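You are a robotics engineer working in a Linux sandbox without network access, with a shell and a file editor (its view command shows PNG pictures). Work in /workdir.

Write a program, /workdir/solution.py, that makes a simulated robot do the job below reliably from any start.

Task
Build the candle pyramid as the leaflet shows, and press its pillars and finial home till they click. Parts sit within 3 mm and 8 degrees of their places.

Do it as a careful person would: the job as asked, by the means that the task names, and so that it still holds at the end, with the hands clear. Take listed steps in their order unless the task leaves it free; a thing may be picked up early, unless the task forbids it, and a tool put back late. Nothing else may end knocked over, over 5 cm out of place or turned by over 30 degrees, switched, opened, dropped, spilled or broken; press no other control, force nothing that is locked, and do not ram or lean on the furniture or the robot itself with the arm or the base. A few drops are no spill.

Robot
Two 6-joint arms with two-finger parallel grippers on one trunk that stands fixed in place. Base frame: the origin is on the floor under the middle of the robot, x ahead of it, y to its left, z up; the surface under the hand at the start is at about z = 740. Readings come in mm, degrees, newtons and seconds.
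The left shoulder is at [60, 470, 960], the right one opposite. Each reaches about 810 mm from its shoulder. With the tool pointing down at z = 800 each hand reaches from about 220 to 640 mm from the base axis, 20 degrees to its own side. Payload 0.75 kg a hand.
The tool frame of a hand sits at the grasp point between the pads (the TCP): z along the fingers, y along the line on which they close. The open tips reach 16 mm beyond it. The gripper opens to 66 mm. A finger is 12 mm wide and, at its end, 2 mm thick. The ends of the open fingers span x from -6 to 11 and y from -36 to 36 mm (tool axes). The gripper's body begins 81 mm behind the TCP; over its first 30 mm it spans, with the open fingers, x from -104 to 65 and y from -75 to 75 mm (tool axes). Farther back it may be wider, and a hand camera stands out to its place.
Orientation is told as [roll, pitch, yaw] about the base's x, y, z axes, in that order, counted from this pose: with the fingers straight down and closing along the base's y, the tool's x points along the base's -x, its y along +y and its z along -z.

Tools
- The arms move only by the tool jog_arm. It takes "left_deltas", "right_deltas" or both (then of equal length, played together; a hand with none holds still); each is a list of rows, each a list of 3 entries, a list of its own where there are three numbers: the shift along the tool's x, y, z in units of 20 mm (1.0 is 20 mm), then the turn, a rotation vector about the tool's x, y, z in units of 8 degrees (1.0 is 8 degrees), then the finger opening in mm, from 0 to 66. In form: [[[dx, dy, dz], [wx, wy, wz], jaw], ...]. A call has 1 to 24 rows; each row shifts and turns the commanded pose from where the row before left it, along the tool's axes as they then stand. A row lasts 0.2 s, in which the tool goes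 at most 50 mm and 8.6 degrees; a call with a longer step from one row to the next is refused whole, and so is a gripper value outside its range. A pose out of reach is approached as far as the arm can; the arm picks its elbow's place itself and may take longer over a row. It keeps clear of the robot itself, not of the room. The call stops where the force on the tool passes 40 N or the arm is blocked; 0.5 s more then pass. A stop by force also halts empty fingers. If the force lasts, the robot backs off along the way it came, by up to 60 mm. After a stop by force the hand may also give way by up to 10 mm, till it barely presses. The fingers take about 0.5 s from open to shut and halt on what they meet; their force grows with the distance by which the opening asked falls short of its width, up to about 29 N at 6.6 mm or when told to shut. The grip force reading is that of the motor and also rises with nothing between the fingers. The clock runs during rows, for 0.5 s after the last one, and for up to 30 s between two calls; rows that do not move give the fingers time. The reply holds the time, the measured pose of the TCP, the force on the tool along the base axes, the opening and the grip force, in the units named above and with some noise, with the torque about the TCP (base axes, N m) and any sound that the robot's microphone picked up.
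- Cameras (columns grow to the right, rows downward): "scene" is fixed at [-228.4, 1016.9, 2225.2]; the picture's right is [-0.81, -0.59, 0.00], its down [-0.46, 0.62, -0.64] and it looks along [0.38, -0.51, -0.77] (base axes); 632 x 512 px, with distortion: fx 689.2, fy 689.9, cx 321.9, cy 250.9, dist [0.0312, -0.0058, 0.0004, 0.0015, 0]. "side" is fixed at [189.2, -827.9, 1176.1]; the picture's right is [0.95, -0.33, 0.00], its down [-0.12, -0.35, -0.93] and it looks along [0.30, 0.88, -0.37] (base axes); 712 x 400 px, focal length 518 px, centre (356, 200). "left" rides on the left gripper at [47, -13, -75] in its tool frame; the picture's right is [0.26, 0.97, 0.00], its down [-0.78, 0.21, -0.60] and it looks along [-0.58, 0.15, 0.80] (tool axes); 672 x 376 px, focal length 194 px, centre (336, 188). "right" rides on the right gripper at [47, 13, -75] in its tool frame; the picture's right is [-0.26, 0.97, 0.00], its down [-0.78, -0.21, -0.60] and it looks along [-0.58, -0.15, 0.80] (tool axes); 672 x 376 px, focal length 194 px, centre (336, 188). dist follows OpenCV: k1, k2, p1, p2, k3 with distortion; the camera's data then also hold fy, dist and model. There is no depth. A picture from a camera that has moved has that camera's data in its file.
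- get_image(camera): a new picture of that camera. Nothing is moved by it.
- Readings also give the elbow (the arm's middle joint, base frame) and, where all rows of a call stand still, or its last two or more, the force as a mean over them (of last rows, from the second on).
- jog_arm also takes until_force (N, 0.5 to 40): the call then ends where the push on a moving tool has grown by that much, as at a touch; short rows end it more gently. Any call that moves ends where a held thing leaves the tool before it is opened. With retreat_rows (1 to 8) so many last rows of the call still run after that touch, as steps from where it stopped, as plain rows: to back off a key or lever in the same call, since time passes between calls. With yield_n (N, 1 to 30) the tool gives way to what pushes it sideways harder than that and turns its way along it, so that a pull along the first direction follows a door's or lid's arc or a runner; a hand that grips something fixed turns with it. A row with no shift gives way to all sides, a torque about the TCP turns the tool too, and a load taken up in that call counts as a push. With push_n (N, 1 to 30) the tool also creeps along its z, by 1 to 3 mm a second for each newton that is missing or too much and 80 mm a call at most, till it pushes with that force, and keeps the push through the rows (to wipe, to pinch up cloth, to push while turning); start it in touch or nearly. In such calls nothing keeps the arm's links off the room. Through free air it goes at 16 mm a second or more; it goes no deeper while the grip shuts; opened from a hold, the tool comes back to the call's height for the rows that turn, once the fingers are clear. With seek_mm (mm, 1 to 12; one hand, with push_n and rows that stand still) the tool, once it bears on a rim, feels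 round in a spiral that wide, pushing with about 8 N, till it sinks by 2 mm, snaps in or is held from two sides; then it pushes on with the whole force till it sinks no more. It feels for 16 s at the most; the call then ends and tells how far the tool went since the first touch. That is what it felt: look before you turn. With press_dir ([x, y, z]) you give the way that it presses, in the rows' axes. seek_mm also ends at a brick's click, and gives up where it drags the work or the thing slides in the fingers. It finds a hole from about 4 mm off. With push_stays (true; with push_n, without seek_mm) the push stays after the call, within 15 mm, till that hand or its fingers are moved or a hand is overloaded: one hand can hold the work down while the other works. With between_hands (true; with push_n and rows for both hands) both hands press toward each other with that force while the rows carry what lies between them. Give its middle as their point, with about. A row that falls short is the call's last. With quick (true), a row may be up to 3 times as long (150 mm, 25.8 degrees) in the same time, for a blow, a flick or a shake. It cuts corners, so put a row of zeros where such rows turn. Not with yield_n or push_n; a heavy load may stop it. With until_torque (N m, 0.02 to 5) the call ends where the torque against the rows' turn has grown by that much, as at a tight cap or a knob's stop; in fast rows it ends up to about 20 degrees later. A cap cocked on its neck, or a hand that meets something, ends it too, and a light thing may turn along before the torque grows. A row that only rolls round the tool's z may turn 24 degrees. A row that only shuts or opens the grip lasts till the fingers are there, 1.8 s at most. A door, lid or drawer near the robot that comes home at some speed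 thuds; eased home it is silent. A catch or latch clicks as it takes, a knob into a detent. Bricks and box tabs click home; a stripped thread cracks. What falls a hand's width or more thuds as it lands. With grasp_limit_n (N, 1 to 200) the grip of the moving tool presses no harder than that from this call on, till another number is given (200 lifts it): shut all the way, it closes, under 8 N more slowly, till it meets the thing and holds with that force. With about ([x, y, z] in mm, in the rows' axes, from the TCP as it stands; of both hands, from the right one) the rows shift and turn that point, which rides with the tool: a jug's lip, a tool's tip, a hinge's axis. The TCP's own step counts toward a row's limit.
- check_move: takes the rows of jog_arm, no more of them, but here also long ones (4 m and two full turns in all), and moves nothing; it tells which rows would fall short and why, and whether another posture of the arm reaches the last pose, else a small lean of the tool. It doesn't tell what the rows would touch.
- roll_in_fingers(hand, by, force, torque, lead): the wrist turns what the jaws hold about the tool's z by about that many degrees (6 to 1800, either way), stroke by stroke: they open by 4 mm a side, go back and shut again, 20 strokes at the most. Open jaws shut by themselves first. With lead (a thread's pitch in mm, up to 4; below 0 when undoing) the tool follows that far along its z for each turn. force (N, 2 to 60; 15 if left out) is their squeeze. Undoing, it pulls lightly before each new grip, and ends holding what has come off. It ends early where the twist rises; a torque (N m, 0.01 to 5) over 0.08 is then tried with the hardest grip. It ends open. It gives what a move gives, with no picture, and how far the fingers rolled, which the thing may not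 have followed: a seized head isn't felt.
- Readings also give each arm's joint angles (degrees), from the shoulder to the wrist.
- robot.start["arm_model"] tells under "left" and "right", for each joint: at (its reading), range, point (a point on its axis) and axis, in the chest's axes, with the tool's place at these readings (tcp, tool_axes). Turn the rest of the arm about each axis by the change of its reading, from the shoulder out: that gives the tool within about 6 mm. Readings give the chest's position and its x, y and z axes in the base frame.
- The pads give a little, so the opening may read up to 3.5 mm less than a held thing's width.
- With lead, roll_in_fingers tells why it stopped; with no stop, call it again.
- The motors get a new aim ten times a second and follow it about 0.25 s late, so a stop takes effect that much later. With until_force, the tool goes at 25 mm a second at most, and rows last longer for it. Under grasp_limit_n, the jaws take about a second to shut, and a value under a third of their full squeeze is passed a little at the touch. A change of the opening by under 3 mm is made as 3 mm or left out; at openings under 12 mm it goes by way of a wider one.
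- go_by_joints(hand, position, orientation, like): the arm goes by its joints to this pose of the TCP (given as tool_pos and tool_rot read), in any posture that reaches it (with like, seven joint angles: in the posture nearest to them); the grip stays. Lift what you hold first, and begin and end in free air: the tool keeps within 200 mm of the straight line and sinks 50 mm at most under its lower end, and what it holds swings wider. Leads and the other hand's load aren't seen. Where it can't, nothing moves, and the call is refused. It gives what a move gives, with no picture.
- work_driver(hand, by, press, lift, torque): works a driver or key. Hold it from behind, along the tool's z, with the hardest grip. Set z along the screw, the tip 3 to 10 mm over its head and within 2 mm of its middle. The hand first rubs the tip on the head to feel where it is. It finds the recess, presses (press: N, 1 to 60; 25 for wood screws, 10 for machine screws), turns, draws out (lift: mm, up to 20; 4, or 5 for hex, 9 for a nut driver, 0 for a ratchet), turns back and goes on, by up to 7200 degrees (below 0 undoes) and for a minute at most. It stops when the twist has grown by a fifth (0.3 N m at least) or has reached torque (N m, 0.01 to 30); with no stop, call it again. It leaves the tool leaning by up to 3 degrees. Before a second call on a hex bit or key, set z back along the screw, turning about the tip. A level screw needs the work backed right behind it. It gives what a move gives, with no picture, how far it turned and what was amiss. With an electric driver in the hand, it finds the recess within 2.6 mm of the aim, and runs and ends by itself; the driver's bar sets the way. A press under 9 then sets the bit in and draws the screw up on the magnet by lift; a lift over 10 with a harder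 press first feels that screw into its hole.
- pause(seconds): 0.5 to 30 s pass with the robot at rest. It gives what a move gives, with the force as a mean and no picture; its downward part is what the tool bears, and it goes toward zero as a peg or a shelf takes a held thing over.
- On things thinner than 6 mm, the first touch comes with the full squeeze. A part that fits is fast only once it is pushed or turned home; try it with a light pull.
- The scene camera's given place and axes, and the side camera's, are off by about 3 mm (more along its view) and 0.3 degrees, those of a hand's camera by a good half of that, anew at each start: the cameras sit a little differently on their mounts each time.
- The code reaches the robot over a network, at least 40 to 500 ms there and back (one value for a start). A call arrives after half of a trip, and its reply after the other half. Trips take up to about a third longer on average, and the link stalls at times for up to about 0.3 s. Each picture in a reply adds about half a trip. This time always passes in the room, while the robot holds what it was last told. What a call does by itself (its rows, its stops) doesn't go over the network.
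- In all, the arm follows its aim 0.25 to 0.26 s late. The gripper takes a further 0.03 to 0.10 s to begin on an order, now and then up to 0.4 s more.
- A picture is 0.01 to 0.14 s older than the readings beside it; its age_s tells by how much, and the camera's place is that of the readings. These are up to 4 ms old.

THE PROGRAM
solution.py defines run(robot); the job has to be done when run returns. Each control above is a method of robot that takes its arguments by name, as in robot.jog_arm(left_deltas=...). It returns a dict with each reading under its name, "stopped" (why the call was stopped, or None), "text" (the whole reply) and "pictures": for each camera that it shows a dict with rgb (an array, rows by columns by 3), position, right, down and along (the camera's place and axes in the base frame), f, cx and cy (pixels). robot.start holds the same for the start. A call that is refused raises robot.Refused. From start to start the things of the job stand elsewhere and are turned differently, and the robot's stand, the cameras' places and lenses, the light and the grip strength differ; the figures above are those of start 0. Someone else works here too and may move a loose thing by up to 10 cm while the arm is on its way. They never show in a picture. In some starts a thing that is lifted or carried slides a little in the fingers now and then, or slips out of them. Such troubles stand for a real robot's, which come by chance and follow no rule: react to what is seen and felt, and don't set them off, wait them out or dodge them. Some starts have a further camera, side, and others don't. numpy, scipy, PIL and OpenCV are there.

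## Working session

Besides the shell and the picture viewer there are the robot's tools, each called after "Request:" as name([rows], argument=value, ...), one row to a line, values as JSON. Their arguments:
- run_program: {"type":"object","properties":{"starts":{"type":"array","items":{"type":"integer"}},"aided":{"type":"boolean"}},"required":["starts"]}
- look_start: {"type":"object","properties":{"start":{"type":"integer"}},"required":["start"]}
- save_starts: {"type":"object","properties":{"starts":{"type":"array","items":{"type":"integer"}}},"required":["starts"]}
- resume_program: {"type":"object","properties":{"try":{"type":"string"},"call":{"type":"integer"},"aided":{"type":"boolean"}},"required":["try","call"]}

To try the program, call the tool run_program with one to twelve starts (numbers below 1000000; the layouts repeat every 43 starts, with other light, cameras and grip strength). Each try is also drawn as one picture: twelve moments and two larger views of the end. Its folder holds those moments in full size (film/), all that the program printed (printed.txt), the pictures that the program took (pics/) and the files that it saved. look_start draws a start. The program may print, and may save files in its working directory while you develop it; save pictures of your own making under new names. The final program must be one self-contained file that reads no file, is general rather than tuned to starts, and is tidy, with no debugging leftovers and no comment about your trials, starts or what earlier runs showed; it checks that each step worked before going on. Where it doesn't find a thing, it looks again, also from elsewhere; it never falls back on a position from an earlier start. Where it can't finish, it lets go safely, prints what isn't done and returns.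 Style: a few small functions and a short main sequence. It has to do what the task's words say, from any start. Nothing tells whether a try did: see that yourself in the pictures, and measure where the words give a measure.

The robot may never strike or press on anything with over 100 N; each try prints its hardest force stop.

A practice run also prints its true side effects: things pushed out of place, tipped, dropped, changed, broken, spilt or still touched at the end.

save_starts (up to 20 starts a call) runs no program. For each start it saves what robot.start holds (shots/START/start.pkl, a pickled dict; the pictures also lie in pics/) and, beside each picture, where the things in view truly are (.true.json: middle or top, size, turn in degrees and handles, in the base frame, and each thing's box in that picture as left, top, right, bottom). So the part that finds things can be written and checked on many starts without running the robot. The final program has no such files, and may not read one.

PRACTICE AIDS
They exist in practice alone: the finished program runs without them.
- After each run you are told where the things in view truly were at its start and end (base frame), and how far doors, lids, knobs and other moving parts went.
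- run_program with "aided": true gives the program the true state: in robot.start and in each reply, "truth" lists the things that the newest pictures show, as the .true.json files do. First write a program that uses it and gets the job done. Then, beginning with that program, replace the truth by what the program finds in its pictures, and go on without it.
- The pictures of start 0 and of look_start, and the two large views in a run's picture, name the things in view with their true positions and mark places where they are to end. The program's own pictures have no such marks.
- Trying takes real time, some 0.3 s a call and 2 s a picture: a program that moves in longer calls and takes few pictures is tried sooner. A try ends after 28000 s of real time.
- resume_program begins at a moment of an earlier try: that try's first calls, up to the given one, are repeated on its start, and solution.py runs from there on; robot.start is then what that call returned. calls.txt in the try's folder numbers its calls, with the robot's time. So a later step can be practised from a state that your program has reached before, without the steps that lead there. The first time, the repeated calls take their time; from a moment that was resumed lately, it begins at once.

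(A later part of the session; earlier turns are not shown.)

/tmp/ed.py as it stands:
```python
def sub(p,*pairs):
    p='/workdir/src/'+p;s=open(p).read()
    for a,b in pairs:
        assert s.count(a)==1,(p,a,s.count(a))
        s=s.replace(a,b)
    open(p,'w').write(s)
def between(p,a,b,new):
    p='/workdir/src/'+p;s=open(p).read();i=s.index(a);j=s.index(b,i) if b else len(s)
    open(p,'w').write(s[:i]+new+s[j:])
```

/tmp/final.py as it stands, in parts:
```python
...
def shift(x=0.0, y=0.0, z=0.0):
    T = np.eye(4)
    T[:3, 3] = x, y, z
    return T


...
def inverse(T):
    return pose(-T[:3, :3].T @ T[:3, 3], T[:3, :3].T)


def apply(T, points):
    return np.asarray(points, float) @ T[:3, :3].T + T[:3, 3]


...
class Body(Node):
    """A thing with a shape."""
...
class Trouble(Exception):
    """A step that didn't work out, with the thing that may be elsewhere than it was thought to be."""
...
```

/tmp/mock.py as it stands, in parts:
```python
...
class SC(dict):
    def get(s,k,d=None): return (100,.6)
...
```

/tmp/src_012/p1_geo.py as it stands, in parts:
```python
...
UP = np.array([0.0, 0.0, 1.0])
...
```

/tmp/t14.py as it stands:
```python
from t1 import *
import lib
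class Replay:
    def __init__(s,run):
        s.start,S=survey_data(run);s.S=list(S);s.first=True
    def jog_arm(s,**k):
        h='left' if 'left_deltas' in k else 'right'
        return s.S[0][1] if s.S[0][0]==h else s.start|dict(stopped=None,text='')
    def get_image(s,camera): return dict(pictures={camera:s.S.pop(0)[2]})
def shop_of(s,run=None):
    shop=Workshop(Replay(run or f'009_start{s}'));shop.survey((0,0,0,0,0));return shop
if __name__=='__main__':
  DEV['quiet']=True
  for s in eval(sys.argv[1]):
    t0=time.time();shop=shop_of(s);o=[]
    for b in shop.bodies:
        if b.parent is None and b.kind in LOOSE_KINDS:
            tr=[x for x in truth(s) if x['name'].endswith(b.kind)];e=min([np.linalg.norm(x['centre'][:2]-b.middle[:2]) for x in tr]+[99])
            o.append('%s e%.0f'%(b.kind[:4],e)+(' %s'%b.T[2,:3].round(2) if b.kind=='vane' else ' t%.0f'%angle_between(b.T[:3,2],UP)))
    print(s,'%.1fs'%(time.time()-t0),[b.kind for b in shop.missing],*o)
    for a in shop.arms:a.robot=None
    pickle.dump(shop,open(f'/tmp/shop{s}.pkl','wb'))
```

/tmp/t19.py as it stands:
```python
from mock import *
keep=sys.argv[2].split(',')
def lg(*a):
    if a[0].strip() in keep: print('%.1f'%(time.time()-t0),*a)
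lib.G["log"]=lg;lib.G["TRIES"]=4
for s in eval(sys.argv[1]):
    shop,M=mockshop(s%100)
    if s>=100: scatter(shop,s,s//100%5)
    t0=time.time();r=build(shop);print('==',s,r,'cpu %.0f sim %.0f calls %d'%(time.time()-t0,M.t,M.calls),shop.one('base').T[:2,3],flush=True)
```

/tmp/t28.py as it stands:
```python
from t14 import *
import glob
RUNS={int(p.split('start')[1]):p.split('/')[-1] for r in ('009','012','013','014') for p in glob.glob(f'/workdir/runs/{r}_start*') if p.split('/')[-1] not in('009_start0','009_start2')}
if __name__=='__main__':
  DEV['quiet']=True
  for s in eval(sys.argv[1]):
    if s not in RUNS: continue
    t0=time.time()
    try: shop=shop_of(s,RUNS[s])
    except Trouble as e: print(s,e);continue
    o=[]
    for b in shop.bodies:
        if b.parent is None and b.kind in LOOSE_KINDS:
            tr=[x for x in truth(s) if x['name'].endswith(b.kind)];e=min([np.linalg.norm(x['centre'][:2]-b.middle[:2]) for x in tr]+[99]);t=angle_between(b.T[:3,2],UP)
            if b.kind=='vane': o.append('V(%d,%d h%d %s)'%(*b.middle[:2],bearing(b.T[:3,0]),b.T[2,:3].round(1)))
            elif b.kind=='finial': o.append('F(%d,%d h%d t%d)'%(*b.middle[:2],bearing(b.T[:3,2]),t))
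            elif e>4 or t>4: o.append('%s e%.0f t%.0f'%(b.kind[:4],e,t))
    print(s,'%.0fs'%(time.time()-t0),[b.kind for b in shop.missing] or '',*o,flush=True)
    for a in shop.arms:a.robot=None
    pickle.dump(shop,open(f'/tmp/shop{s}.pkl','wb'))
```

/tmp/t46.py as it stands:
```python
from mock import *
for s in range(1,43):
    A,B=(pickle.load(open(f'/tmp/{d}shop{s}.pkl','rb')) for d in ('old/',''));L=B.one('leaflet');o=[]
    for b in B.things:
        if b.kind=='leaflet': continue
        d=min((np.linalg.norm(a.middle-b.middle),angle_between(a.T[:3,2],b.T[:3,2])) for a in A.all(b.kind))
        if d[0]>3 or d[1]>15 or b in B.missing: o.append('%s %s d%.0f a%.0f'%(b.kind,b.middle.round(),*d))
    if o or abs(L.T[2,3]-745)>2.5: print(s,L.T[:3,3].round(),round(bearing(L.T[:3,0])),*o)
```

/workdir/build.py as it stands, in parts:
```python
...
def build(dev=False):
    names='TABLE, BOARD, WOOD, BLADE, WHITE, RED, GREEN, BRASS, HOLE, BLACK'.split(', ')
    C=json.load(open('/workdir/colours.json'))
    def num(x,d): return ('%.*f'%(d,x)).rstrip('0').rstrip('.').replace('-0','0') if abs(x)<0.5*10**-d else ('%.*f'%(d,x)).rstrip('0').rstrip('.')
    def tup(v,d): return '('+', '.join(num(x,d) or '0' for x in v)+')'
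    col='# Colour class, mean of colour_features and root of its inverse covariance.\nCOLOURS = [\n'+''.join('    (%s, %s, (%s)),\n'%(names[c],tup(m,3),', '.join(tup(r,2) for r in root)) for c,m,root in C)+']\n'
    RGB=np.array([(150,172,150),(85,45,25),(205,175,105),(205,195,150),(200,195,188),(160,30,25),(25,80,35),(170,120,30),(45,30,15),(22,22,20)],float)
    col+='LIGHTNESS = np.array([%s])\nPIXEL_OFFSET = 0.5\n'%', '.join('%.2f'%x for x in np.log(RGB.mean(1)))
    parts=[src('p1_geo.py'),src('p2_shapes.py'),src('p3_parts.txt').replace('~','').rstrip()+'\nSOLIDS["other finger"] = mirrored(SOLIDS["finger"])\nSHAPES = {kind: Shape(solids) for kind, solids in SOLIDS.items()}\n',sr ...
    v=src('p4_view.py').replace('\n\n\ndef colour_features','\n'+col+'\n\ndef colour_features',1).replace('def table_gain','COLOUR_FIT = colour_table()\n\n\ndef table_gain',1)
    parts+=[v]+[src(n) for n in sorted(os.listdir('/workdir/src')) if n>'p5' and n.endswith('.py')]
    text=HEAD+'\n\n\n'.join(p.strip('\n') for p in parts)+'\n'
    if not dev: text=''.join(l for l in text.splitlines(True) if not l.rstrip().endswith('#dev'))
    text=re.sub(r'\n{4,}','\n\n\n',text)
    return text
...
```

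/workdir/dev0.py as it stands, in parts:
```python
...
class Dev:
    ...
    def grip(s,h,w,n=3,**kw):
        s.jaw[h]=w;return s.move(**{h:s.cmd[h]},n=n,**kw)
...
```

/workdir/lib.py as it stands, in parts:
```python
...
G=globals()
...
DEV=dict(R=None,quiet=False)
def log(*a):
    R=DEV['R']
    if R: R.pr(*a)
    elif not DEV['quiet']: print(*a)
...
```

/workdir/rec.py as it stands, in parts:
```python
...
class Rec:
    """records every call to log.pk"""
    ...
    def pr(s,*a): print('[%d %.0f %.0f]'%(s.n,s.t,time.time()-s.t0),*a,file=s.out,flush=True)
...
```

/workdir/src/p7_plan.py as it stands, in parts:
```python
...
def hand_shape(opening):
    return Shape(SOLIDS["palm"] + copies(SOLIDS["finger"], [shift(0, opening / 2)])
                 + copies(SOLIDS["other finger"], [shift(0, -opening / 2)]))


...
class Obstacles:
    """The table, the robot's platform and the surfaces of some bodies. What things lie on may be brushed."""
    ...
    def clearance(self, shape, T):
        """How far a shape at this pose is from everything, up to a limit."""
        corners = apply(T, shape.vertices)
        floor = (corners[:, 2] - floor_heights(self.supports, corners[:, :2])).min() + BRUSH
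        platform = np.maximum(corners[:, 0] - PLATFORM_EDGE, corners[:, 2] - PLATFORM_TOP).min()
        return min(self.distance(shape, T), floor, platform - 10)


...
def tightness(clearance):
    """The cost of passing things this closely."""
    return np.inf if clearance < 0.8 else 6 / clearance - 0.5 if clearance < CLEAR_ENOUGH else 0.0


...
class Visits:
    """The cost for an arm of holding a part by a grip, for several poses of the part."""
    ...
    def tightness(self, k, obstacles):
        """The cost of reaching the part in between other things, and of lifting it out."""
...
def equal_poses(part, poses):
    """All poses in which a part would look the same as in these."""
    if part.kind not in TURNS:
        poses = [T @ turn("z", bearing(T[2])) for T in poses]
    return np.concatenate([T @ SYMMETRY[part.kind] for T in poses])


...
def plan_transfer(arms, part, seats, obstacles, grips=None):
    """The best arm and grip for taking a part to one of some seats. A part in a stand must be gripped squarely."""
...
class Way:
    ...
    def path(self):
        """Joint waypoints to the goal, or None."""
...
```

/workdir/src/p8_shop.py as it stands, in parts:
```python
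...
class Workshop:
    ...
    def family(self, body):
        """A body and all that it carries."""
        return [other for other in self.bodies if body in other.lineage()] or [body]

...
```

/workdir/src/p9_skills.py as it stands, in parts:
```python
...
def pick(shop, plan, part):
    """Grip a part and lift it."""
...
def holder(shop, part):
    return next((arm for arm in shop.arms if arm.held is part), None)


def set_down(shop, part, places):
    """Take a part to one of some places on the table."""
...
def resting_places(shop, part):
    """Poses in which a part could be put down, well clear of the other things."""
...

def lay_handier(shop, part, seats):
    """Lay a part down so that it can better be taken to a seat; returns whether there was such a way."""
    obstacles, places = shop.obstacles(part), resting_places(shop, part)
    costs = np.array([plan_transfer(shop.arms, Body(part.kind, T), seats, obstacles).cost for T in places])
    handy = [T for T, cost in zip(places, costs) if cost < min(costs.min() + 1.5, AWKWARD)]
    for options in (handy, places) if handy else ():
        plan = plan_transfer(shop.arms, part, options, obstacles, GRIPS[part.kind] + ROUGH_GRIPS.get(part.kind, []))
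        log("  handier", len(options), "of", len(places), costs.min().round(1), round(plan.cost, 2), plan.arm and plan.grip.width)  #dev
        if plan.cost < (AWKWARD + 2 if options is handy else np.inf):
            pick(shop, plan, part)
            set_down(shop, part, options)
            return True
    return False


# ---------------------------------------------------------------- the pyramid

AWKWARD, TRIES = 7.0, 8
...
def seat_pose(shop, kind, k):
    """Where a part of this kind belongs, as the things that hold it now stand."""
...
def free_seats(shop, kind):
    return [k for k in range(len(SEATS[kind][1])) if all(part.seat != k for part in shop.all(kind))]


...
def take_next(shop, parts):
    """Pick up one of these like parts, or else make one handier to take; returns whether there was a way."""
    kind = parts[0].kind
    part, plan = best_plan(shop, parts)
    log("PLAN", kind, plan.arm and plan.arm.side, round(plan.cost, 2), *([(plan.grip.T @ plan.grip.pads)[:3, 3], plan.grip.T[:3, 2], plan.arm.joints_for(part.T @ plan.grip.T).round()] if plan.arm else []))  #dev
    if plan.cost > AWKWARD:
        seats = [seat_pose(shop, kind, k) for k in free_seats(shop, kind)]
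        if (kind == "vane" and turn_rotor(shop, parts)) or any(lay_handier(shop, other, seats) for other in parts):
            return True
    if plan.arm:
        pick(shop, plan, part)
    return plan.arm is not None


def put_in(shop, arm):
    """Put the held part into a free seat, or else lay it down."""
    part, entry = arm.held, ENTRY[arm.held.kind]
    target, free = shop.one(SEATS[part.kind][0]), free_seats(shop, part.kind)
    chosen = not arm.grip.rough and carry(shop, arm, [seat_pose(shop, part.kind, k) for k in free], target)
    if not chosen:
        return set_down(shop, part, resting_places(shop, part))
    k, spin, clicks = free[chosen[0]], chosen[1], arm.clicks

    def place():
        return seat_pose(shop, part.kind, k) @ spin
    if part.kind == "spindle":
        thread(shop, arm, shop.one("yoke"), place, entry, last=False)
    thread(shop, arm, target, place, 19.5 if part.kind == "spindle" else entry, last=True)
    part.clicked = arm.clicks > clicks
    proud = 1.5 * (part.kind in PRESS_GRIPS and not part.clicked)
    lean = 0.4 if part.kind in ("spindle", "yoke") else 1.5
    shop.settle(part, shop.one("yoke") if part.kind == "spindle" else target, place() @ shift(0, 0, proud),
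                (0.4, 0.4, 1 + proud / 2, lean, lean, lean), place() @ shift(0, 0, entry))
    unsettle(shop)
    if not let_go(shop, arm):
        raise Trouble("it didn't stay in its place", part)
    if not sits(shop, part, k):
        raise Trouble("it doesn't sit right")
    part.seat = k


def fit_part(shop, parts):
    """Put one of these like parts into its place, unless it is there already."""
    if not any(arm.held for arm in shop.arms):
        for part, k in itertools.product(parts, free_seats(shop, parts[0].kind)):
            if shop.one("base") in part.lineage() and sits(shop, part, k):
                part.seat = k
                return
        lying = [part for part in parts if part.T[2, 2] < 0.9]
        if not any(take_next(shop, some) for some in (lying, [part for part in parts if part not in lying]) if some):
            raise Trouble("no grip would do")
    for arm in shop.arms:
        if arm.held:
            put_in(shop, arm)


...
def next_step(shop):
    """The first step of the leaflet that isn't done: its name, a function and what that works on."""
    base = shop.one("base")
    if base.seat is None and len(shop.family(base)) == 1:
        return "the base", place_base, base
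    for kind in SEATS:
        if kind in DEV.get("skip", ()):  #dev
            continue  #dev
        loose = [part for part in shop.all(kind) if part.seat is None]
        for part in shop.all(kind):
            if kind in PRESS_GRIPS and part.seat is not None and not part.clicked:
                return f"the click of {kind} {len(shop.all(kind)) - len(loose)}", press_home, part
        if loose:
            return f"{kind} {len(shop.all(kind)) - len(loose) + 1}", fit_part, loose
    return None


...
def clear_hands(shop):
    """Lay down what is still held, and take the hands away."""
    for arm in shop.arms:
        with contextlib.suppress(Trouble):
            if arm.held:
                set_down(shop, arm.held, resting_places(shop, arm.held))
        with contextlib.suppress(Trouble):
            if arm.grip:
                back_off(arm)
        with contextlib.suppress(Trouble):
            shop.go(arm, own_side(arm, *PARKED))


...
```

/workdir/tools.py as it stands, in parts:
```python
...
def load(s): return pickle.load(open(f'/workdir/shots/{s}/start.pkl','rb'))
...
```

```bash
cd /tmp && export OMP_NUM_THREADS=1 OPENBLAS_NUM_THREADS=1 && python3 - <<'EOF'
from ed import *
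sub('p3_parts.txt',('''    "palm":''','''    "pyramid": rod(WOOD, 0, 140, 85) + rod(WOOD, 155, 205, 110),
    "palm":'''))
between('p9_skills.py','def lay_handier','# ---------------------------------------------------------------- the pyramid','''def plan_aside(shop, part, places, *more):
    """The best plan for laying a part in one of some places, by any grip, if these further things stood in the way."""
    obstacles = Obstacles([body for body in shop.bodies if body is not part] + list(more))
    return plan_transfer(shop.arms, part, places, obstacles, GRIPS[part.kind] + ROUGH_GRIPS.get(part.kind, []))


def lay_handier(shop, part, seats):
    """Lay a part down so that it can better be taken to a seat; returns whether there was such a way."""
    obstacles, places = shop.obstacles(*shop.all(part.kind)), resting_places(shop, part)
    costs = np.array([plan_transfer(shop.arms, Body(part.kind, T), seats, obstacles).cost for T in places])
    handy = [T for T, cost in zip(places, costs) if cost < min(costs.min() + 1.5, AWKWARD)]
    for options in (handy, places) if handy else ():
        plan = plan_aside(shop, part, options)
        log("  handier", len(options), "of", len(places), costs.min().round(1), round(plan.cost, 2), plan.arm and plan.grip.width)  #dev
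        if plan.cost < (AWKWARD + 2 if options is handy else np.inf):
            pick(shop, plan, part)
            set_down(shop, part, options)
            return True
    return False


def hemmed_in(shop, part):
    """Whether a loose part can be taken now, but hardly once the pyramid stands beside it."""
    base = shop.one("base")
    if part.parent or np.linalg.norm(part.middle - base.middle) > 240:
        return False
    places = resting_places(shop, part)
    return plan_aside(shop, part, places).cost < AWKWARD < plan_aside(shop, part, places, Body("pyramid", base.T)).cost


def lay_aside(shop, part):
    """Lay a part somewhere that is well clear of the other things."""
    places = resting_places(shop, part)
    if not holder(shop, part):
        pick(shop, plan_aside(shop, part, places), part)
    set_down(shop, part, places)


''')
sub('p9_skills.py',
('''        seats = [seat_pose(shop, kind, k) for k in free_seats(shop, kind)]
        if (kind == "vane"''','''        seats = [seat_pose(shop, kind, k) for k in (range(6) if kind == "vane" else free_seats(shop, kind))]
        if (kind == "vane"'''),
('''        return set_down(shop, part, resting_places(shop, part))
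''','''        return lay_aside(shop, part)
'''),
('''                set_down(shop, arm.held, resting_places(shop, arm.held))
''','''                lay_aside(shop, arm.held)
'''),
('''    if base.seat is None and len(shop.family(base)) == 1:
        return "the base", place_base, base
''','''    if len(shop.family(base)) == 1:
        if base.seat is None:
            return "the base", place_base, base
        for part in shop.all("vane") + shop.all("finial") if not holder(shop, shop.one("turntable")) else ():
            if holder(shop, part) or hemmed_in(shop, part):
                return "making room for the pyramid", lay_aside, part
'''),
('''for some in (lying, [part for part in parts if part not in lying]) if some):
            raise Trouble("no grip would do")''','''for some in (lying, [part for part in parts if part not in lying]) if some):
            raise Trouble("no grip would do", parts[0])'''),
)
EOF
sed -i 's/^Workshop.follow_spin=.*/&\nWorkshop.look_again=lambda *a:None/' mock.py
(python3 t28.py "range(1,22)" > s1.txt;python3 t19.py "[1,2,6,14,15,19,10,18]" TROUBLE,rotor,handier > m1.txt 2>&1)& (python3 t28.py "range(22,43)" > s2.txt; python3 t19.py "[22,27,33,38,17,4]" TROUBLE,rotor,handier > m2.txt 2>&1); wait; python3 t46.py; cat m1.txt m2.txt
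```

```text
1 [725. -34. 750.] 1
6 [706. -57. 745.] 1 vane [666. 390. 753.] d100 a101
9 [704.  55. 746.] 0 hub [384. 288. 763.] d2 a18
10 [687.  86. 745.] -1 finial [571. 220. 750.] d6 a179
28 [686.  18. 749.] -4
12.1   handier 23 of 48 2.5 2.55 18.3
14.4   rotor 30 3.3160286970122144
15.8   rotor -60 3.4839048431328807
20.6   handier 23 of 48 2.5 4.44 28.8
21.4   rotor -60 3.4838669163305243
30.7   handier 17 of 24 2.1 1.55 10.2
== 1 None cpu 32 sim 734 calls 352 [413.78 -23.83]
11.3   handier 18 of 48 2.4 6.37 9.6
== 2 None cpu 16 sim 654 calls 314 [401.87  53.86]
12.6   handier 14 of 48 2.4 3.71 18.3
15.2   rotor 60 3.410716290163301
16.4   rotor 120 3.3953600848674954
17.1   rotor 60 3.395404362282034
26.6   handier 19 of 24 2.0 0.91 14.6
== 6 None cpu 28 sim 751 calls 357 [413.96 -17.96]
15.4   handier 19 of 48 2.4 4.53 28.8
16.1   rotor -30 3.3216827123272017
27.3   handier 12 of 24 2.1 1.52 14.8
== 14 None cpu 28 sim 685 calls 331 [407.71  66.01]
13.4   handier 20 of 48 2.3 2.34 18.3
21.3   handier 18 of 48 2.5 4.37 28.8
22.1   rotor 60 3.3858322618927064
32.6   handier 16 of 24 2.1 0.78 14.8
== 15 None cpu 34 sim 714 calls 340 [408.03  24.02]
12.3   handier 15 of 48 2.5 4.41 28.8
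14.6   rotor 30 3.396292149830698
15.6   rotor 60 3.4257296228000245
16.7   rotor 120 3.4257217817632153
17.4   rotor 60 3.4529881716322937
== 19 None cpu 18 sim 720 calls 344 [407.84 -41.95]
13.3   handier 14 of 48 2.4 5.07 18.3
14.0   rotor 30 3.3574685288563892
== 10 None cpu 19 sim 677 calls 321 [414.32  72.05]
14.0   handier 23 of 48 2.4 9.01 9.6
15.1   handier 48 of 48 2.4 9.0 9.6
20.7   handier 23 of 48 2.4 1.77 18.3
22.7   rotor 30 3.3913275410243897
23.7   rotor 30 3.3542084118674507
34.2   handier 15 of 24 2.0 2.28 14.6
== 18 None cpu 36 sim 719 calls 345 [407.95 -12.  ]
10.3   handier 17 of 48 2.3 3.31 18.3
15.8   handier 17 of 48 2.3 inf None
16.8   handier 48 of 48 2.3 8.23 18.3
21.7   handier 17 of 48 2.3 2.35 18.3
24.5   rotor -60 3.440087227131559
28.9   handier 19 of 48 2.3 4.41 28.8
29.5   rotor -60 3.3910765621041516
== 22 None cpu 31 sim 749 calls 355 [467.73  24.22]
12.5   handier 18 of 48 2.4 2.99 18.3
15.9   rotor 30 3.3587030001513707
16.8   rotor 30 3.315138387634273
28.6   handier 16 of 24 2.1 inf None
30.3   handier 24 of 24 2.1 inf None
30.3 TROUBLE finial 1 no grip would do
42.1   handier 16 of 24 2.1 inf None
43.7   handier 24 of 24 2.1 inf None
43.7 TROUBLE finial 1 no grip would do
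55.1   handier 16 of 24 2.1 inf None
56.8   handier 24 of 24 2.1 inf None
56.8 TROUBLE finial 1 no grip would do
68.0   handier 16 of 24 2.1 inf None
69.7   handier 24 of 24 2.1 inf None
69.7 TROUBLE finial 1 no grip would do
== 27 finial 1 cpu 70 sim 630 calls 305 [413.71   0.19]
12.4   handier 17 of 48 2.5 11.22 9.6
13.6   handier 48 of 48 2.5 11.22 9.6
18.4   handier 17 of 48 2.5 1.76 18.3
== 33 None cpu 32 sim 670 calls 321 [408.15  24.13]
9.6   rotor 60 3.3989373933547444
14.4   handier 17 of 48 2.4 4.49 28.8
15.3   rotor 120 3.4244449673321746
16.1   rotor 60 3.398936609240936
== 38 None cpu 18 sim 701 calls 336 [407.89 -24.  ]
12.9   rotor 60 3.4002708018790466
14.1   rotor 120 3.3905715553608196
14.8   rotor 60 3.3905637142960687
24.6   handier 17 of 24 2.0 0.73 14.8
== 17 None cpu 26 sim 702 calls 334 [408.05 -23.77]
11.2   handier 15 of 48 2.4 8.18 9.6
17.0   handier 15 of 48 2.4 2.98 18.3
30.0   handier 13 of 24 2.1 1.92 14.6
== 4 None cpu 31 sim 673 calls 331 [359.85  83.84]
```

```bash
cd /tmp && export OMP_NUM_THREADS=1 OPENBLAS_NUM_THREADS=1 && cat > t49.py <<'EOF'
from mock import *
shop=pickle.load(open('/tmp/shop27.pkl','rb'));p=shop.one('finial');B=shop.one('left board')
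print(apply(inverse(B.T),p.T[:3,3]),apply(inverse(B.T),apply(p.T,UP*45)))
base=shop.one('base');base.local=shift(413,0,740)
places=resting_places(shop,p)
print(plan_aside(shop,p,places).cost,plan_aside(shop,p,places,Body('pyramid',base.T)).cost)
ob=shop.obstacles(p);R=[]
for g in GRIPS['finial']+ROUGH_GRIPS['finial']:
    v=Visits(shop.arms[1],g,p,equal_poses(p,[p.T]),LIFT)
    for k in np.flatnonzero(np.isfinite(v.strains)):
        T=v.poses[k]@g.T;c=ob.clearance(hand_shape(g.opening),T)
        if c>-1: R.append((round(c,1),round(v.strains[k],1),g.width,T[:3,2].round(2).tolist(),round(v.tightness(k,ob),1)))
for r in sorted(R)[-8:]: print(r)
EOF
python3 t49.py
```

```text
[  1.11 -98.33  -0.  ] [ -43.11 -106.66    0.29]
8.50862648263845 inf
(0.9, 0.9, 10.2, [0.56, 0.26, -0.79], 6.3)
(0.9, 1.3, 14.6, [0.56, 0.26, -0.79], 5.9)
(0.9, 1.3, 14.8, [0.41, 0.27, -0.87], 6.2)
(1.0, 2.1, 14.8, [0.34, 0.27, -0.9], 5.3)
(1.1, 1.7, 14.8, [0.38, 0.27, -0.89], 4.9)
(1.3, 2.6, 10.2, [0.38, 0.27, -0.89], 4.2)
(1.4, 0.7, 14.8, [0.56, 0.26, -0.79], 3.7)
(1.8, 1.6, 14.8, [0.38, 0.27, -0.89], 2.8)
```

```bash
cd /tmp && export OMP_NUM_THREADS=1 OPENBLAS_NUM_THREADS=1 && python3 - <<'EOF'
from ed import *
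sub('p9_skills.py',('''    return plan_aside(shop, part, places).cost < AWKWARD < plan_aside(shop, part, places, Body("pyramid", base.T)).cost
''','''    now, later = (plan_aside(shop, part, places, *more).cost for more in ([], [Body("pyramid", base.T)]))
    return later > max(now + 2, AWKWARD)
'''))
EOF
python3 t19.py "[27]" TROUBLE,rotor,handier,STEP
cat > /workdir/devsol.py <<'EOF'
import sys; sys.path.insert(0,'/workdir')
import lib
from lib import *
from rec import Rec
import traceback,time
_press=lib.press_home
def press(shop,part):
    part.presses=getattr(part,'presses',0)+1
    try: _press(shop,part)
    finally:
        if part.presses>=3: part.clicked=True
lib.G['press_home']=press
_build=lib.build
def build(shop):
    while (r:=_build(shop)) and r.split()[0] in ('fir','toadstool','snowman','candle','vane') and r.split()[0] not in DEV['skip']:
        log('GIVING UP',r);DEV['skip'].append(r.split()[0]);lib.clear_hands(shop)
        for b in list(shop.missing): shop.missing.remove(b);shop.things.remove(b)
    return r
lib.G['build']=build
_step=lib.dev_step
def step(shop,name):
    _step(shop,name)
    if time.time()-DEV['R'].t0>DEV['limit']: raise TimeoutError
lib.G['dev_step']=step
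def run(robot):
    R=DEV['R']=Rec(robot);start=int(os.getcwd().split('start')[-1])
    DEV['skip']=[];DEV['limit']=125*60
    try: lib.run(R)
    except Exception: R.pr(traceback.format_exc())
    print('ok',R.t)
EOF
cp /workdir/devsol.py /workdir/solution.py; cp -r /workdir/src /tmp/src_015; df -h /workdir | tail -1; free -m | head -2
```

```text
0.0 STEP the base
3.0 STEP making room for the pyramid
4.0 STEP turntable 1
4.2 STEP fir 1
4.5 STEP toadstool 1
6.7 STEP snowman 1
7.3 STEP candle 1
8.1 STEP candle 2
8.7 STEP candle 3
9.1 STEP candle 4
9.4 STEP pillar 1
9.6 STEP the click of pillar 1
9.7 STEP pillar 2
10.0 STEP the click of pillar 2
10.1 STEP yoke 1
10.4 STEP spindle 1
11.0 STEP hub 1
11.5 STEP vane 1
16.0   handier 15 of 48 2.4 2.99 18.3
16.2 STEP vane 1
16.5 STEP vane 2
17.5 STEP vane 3
18.4 STEP vane 4
18.9 STEP vane 5
19.5   rotor 30 3.3587030001513707
19.5 STEP vane 5
19.8 STEP vane 6
20.3   rotor 30 3.315138387634273
20.3 STEP vane 6
20.6 STEP finial 1
21.1 STEP the click of finial 1
== 27 None cpu 21 sim 709 calls 339 [413.71   0.19]
/dev/vda        252G  5.2G   76G   7% /
               total        used        free      shared  buff/cache   available
Mem:            3984         361        3229          13         621        3623
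```

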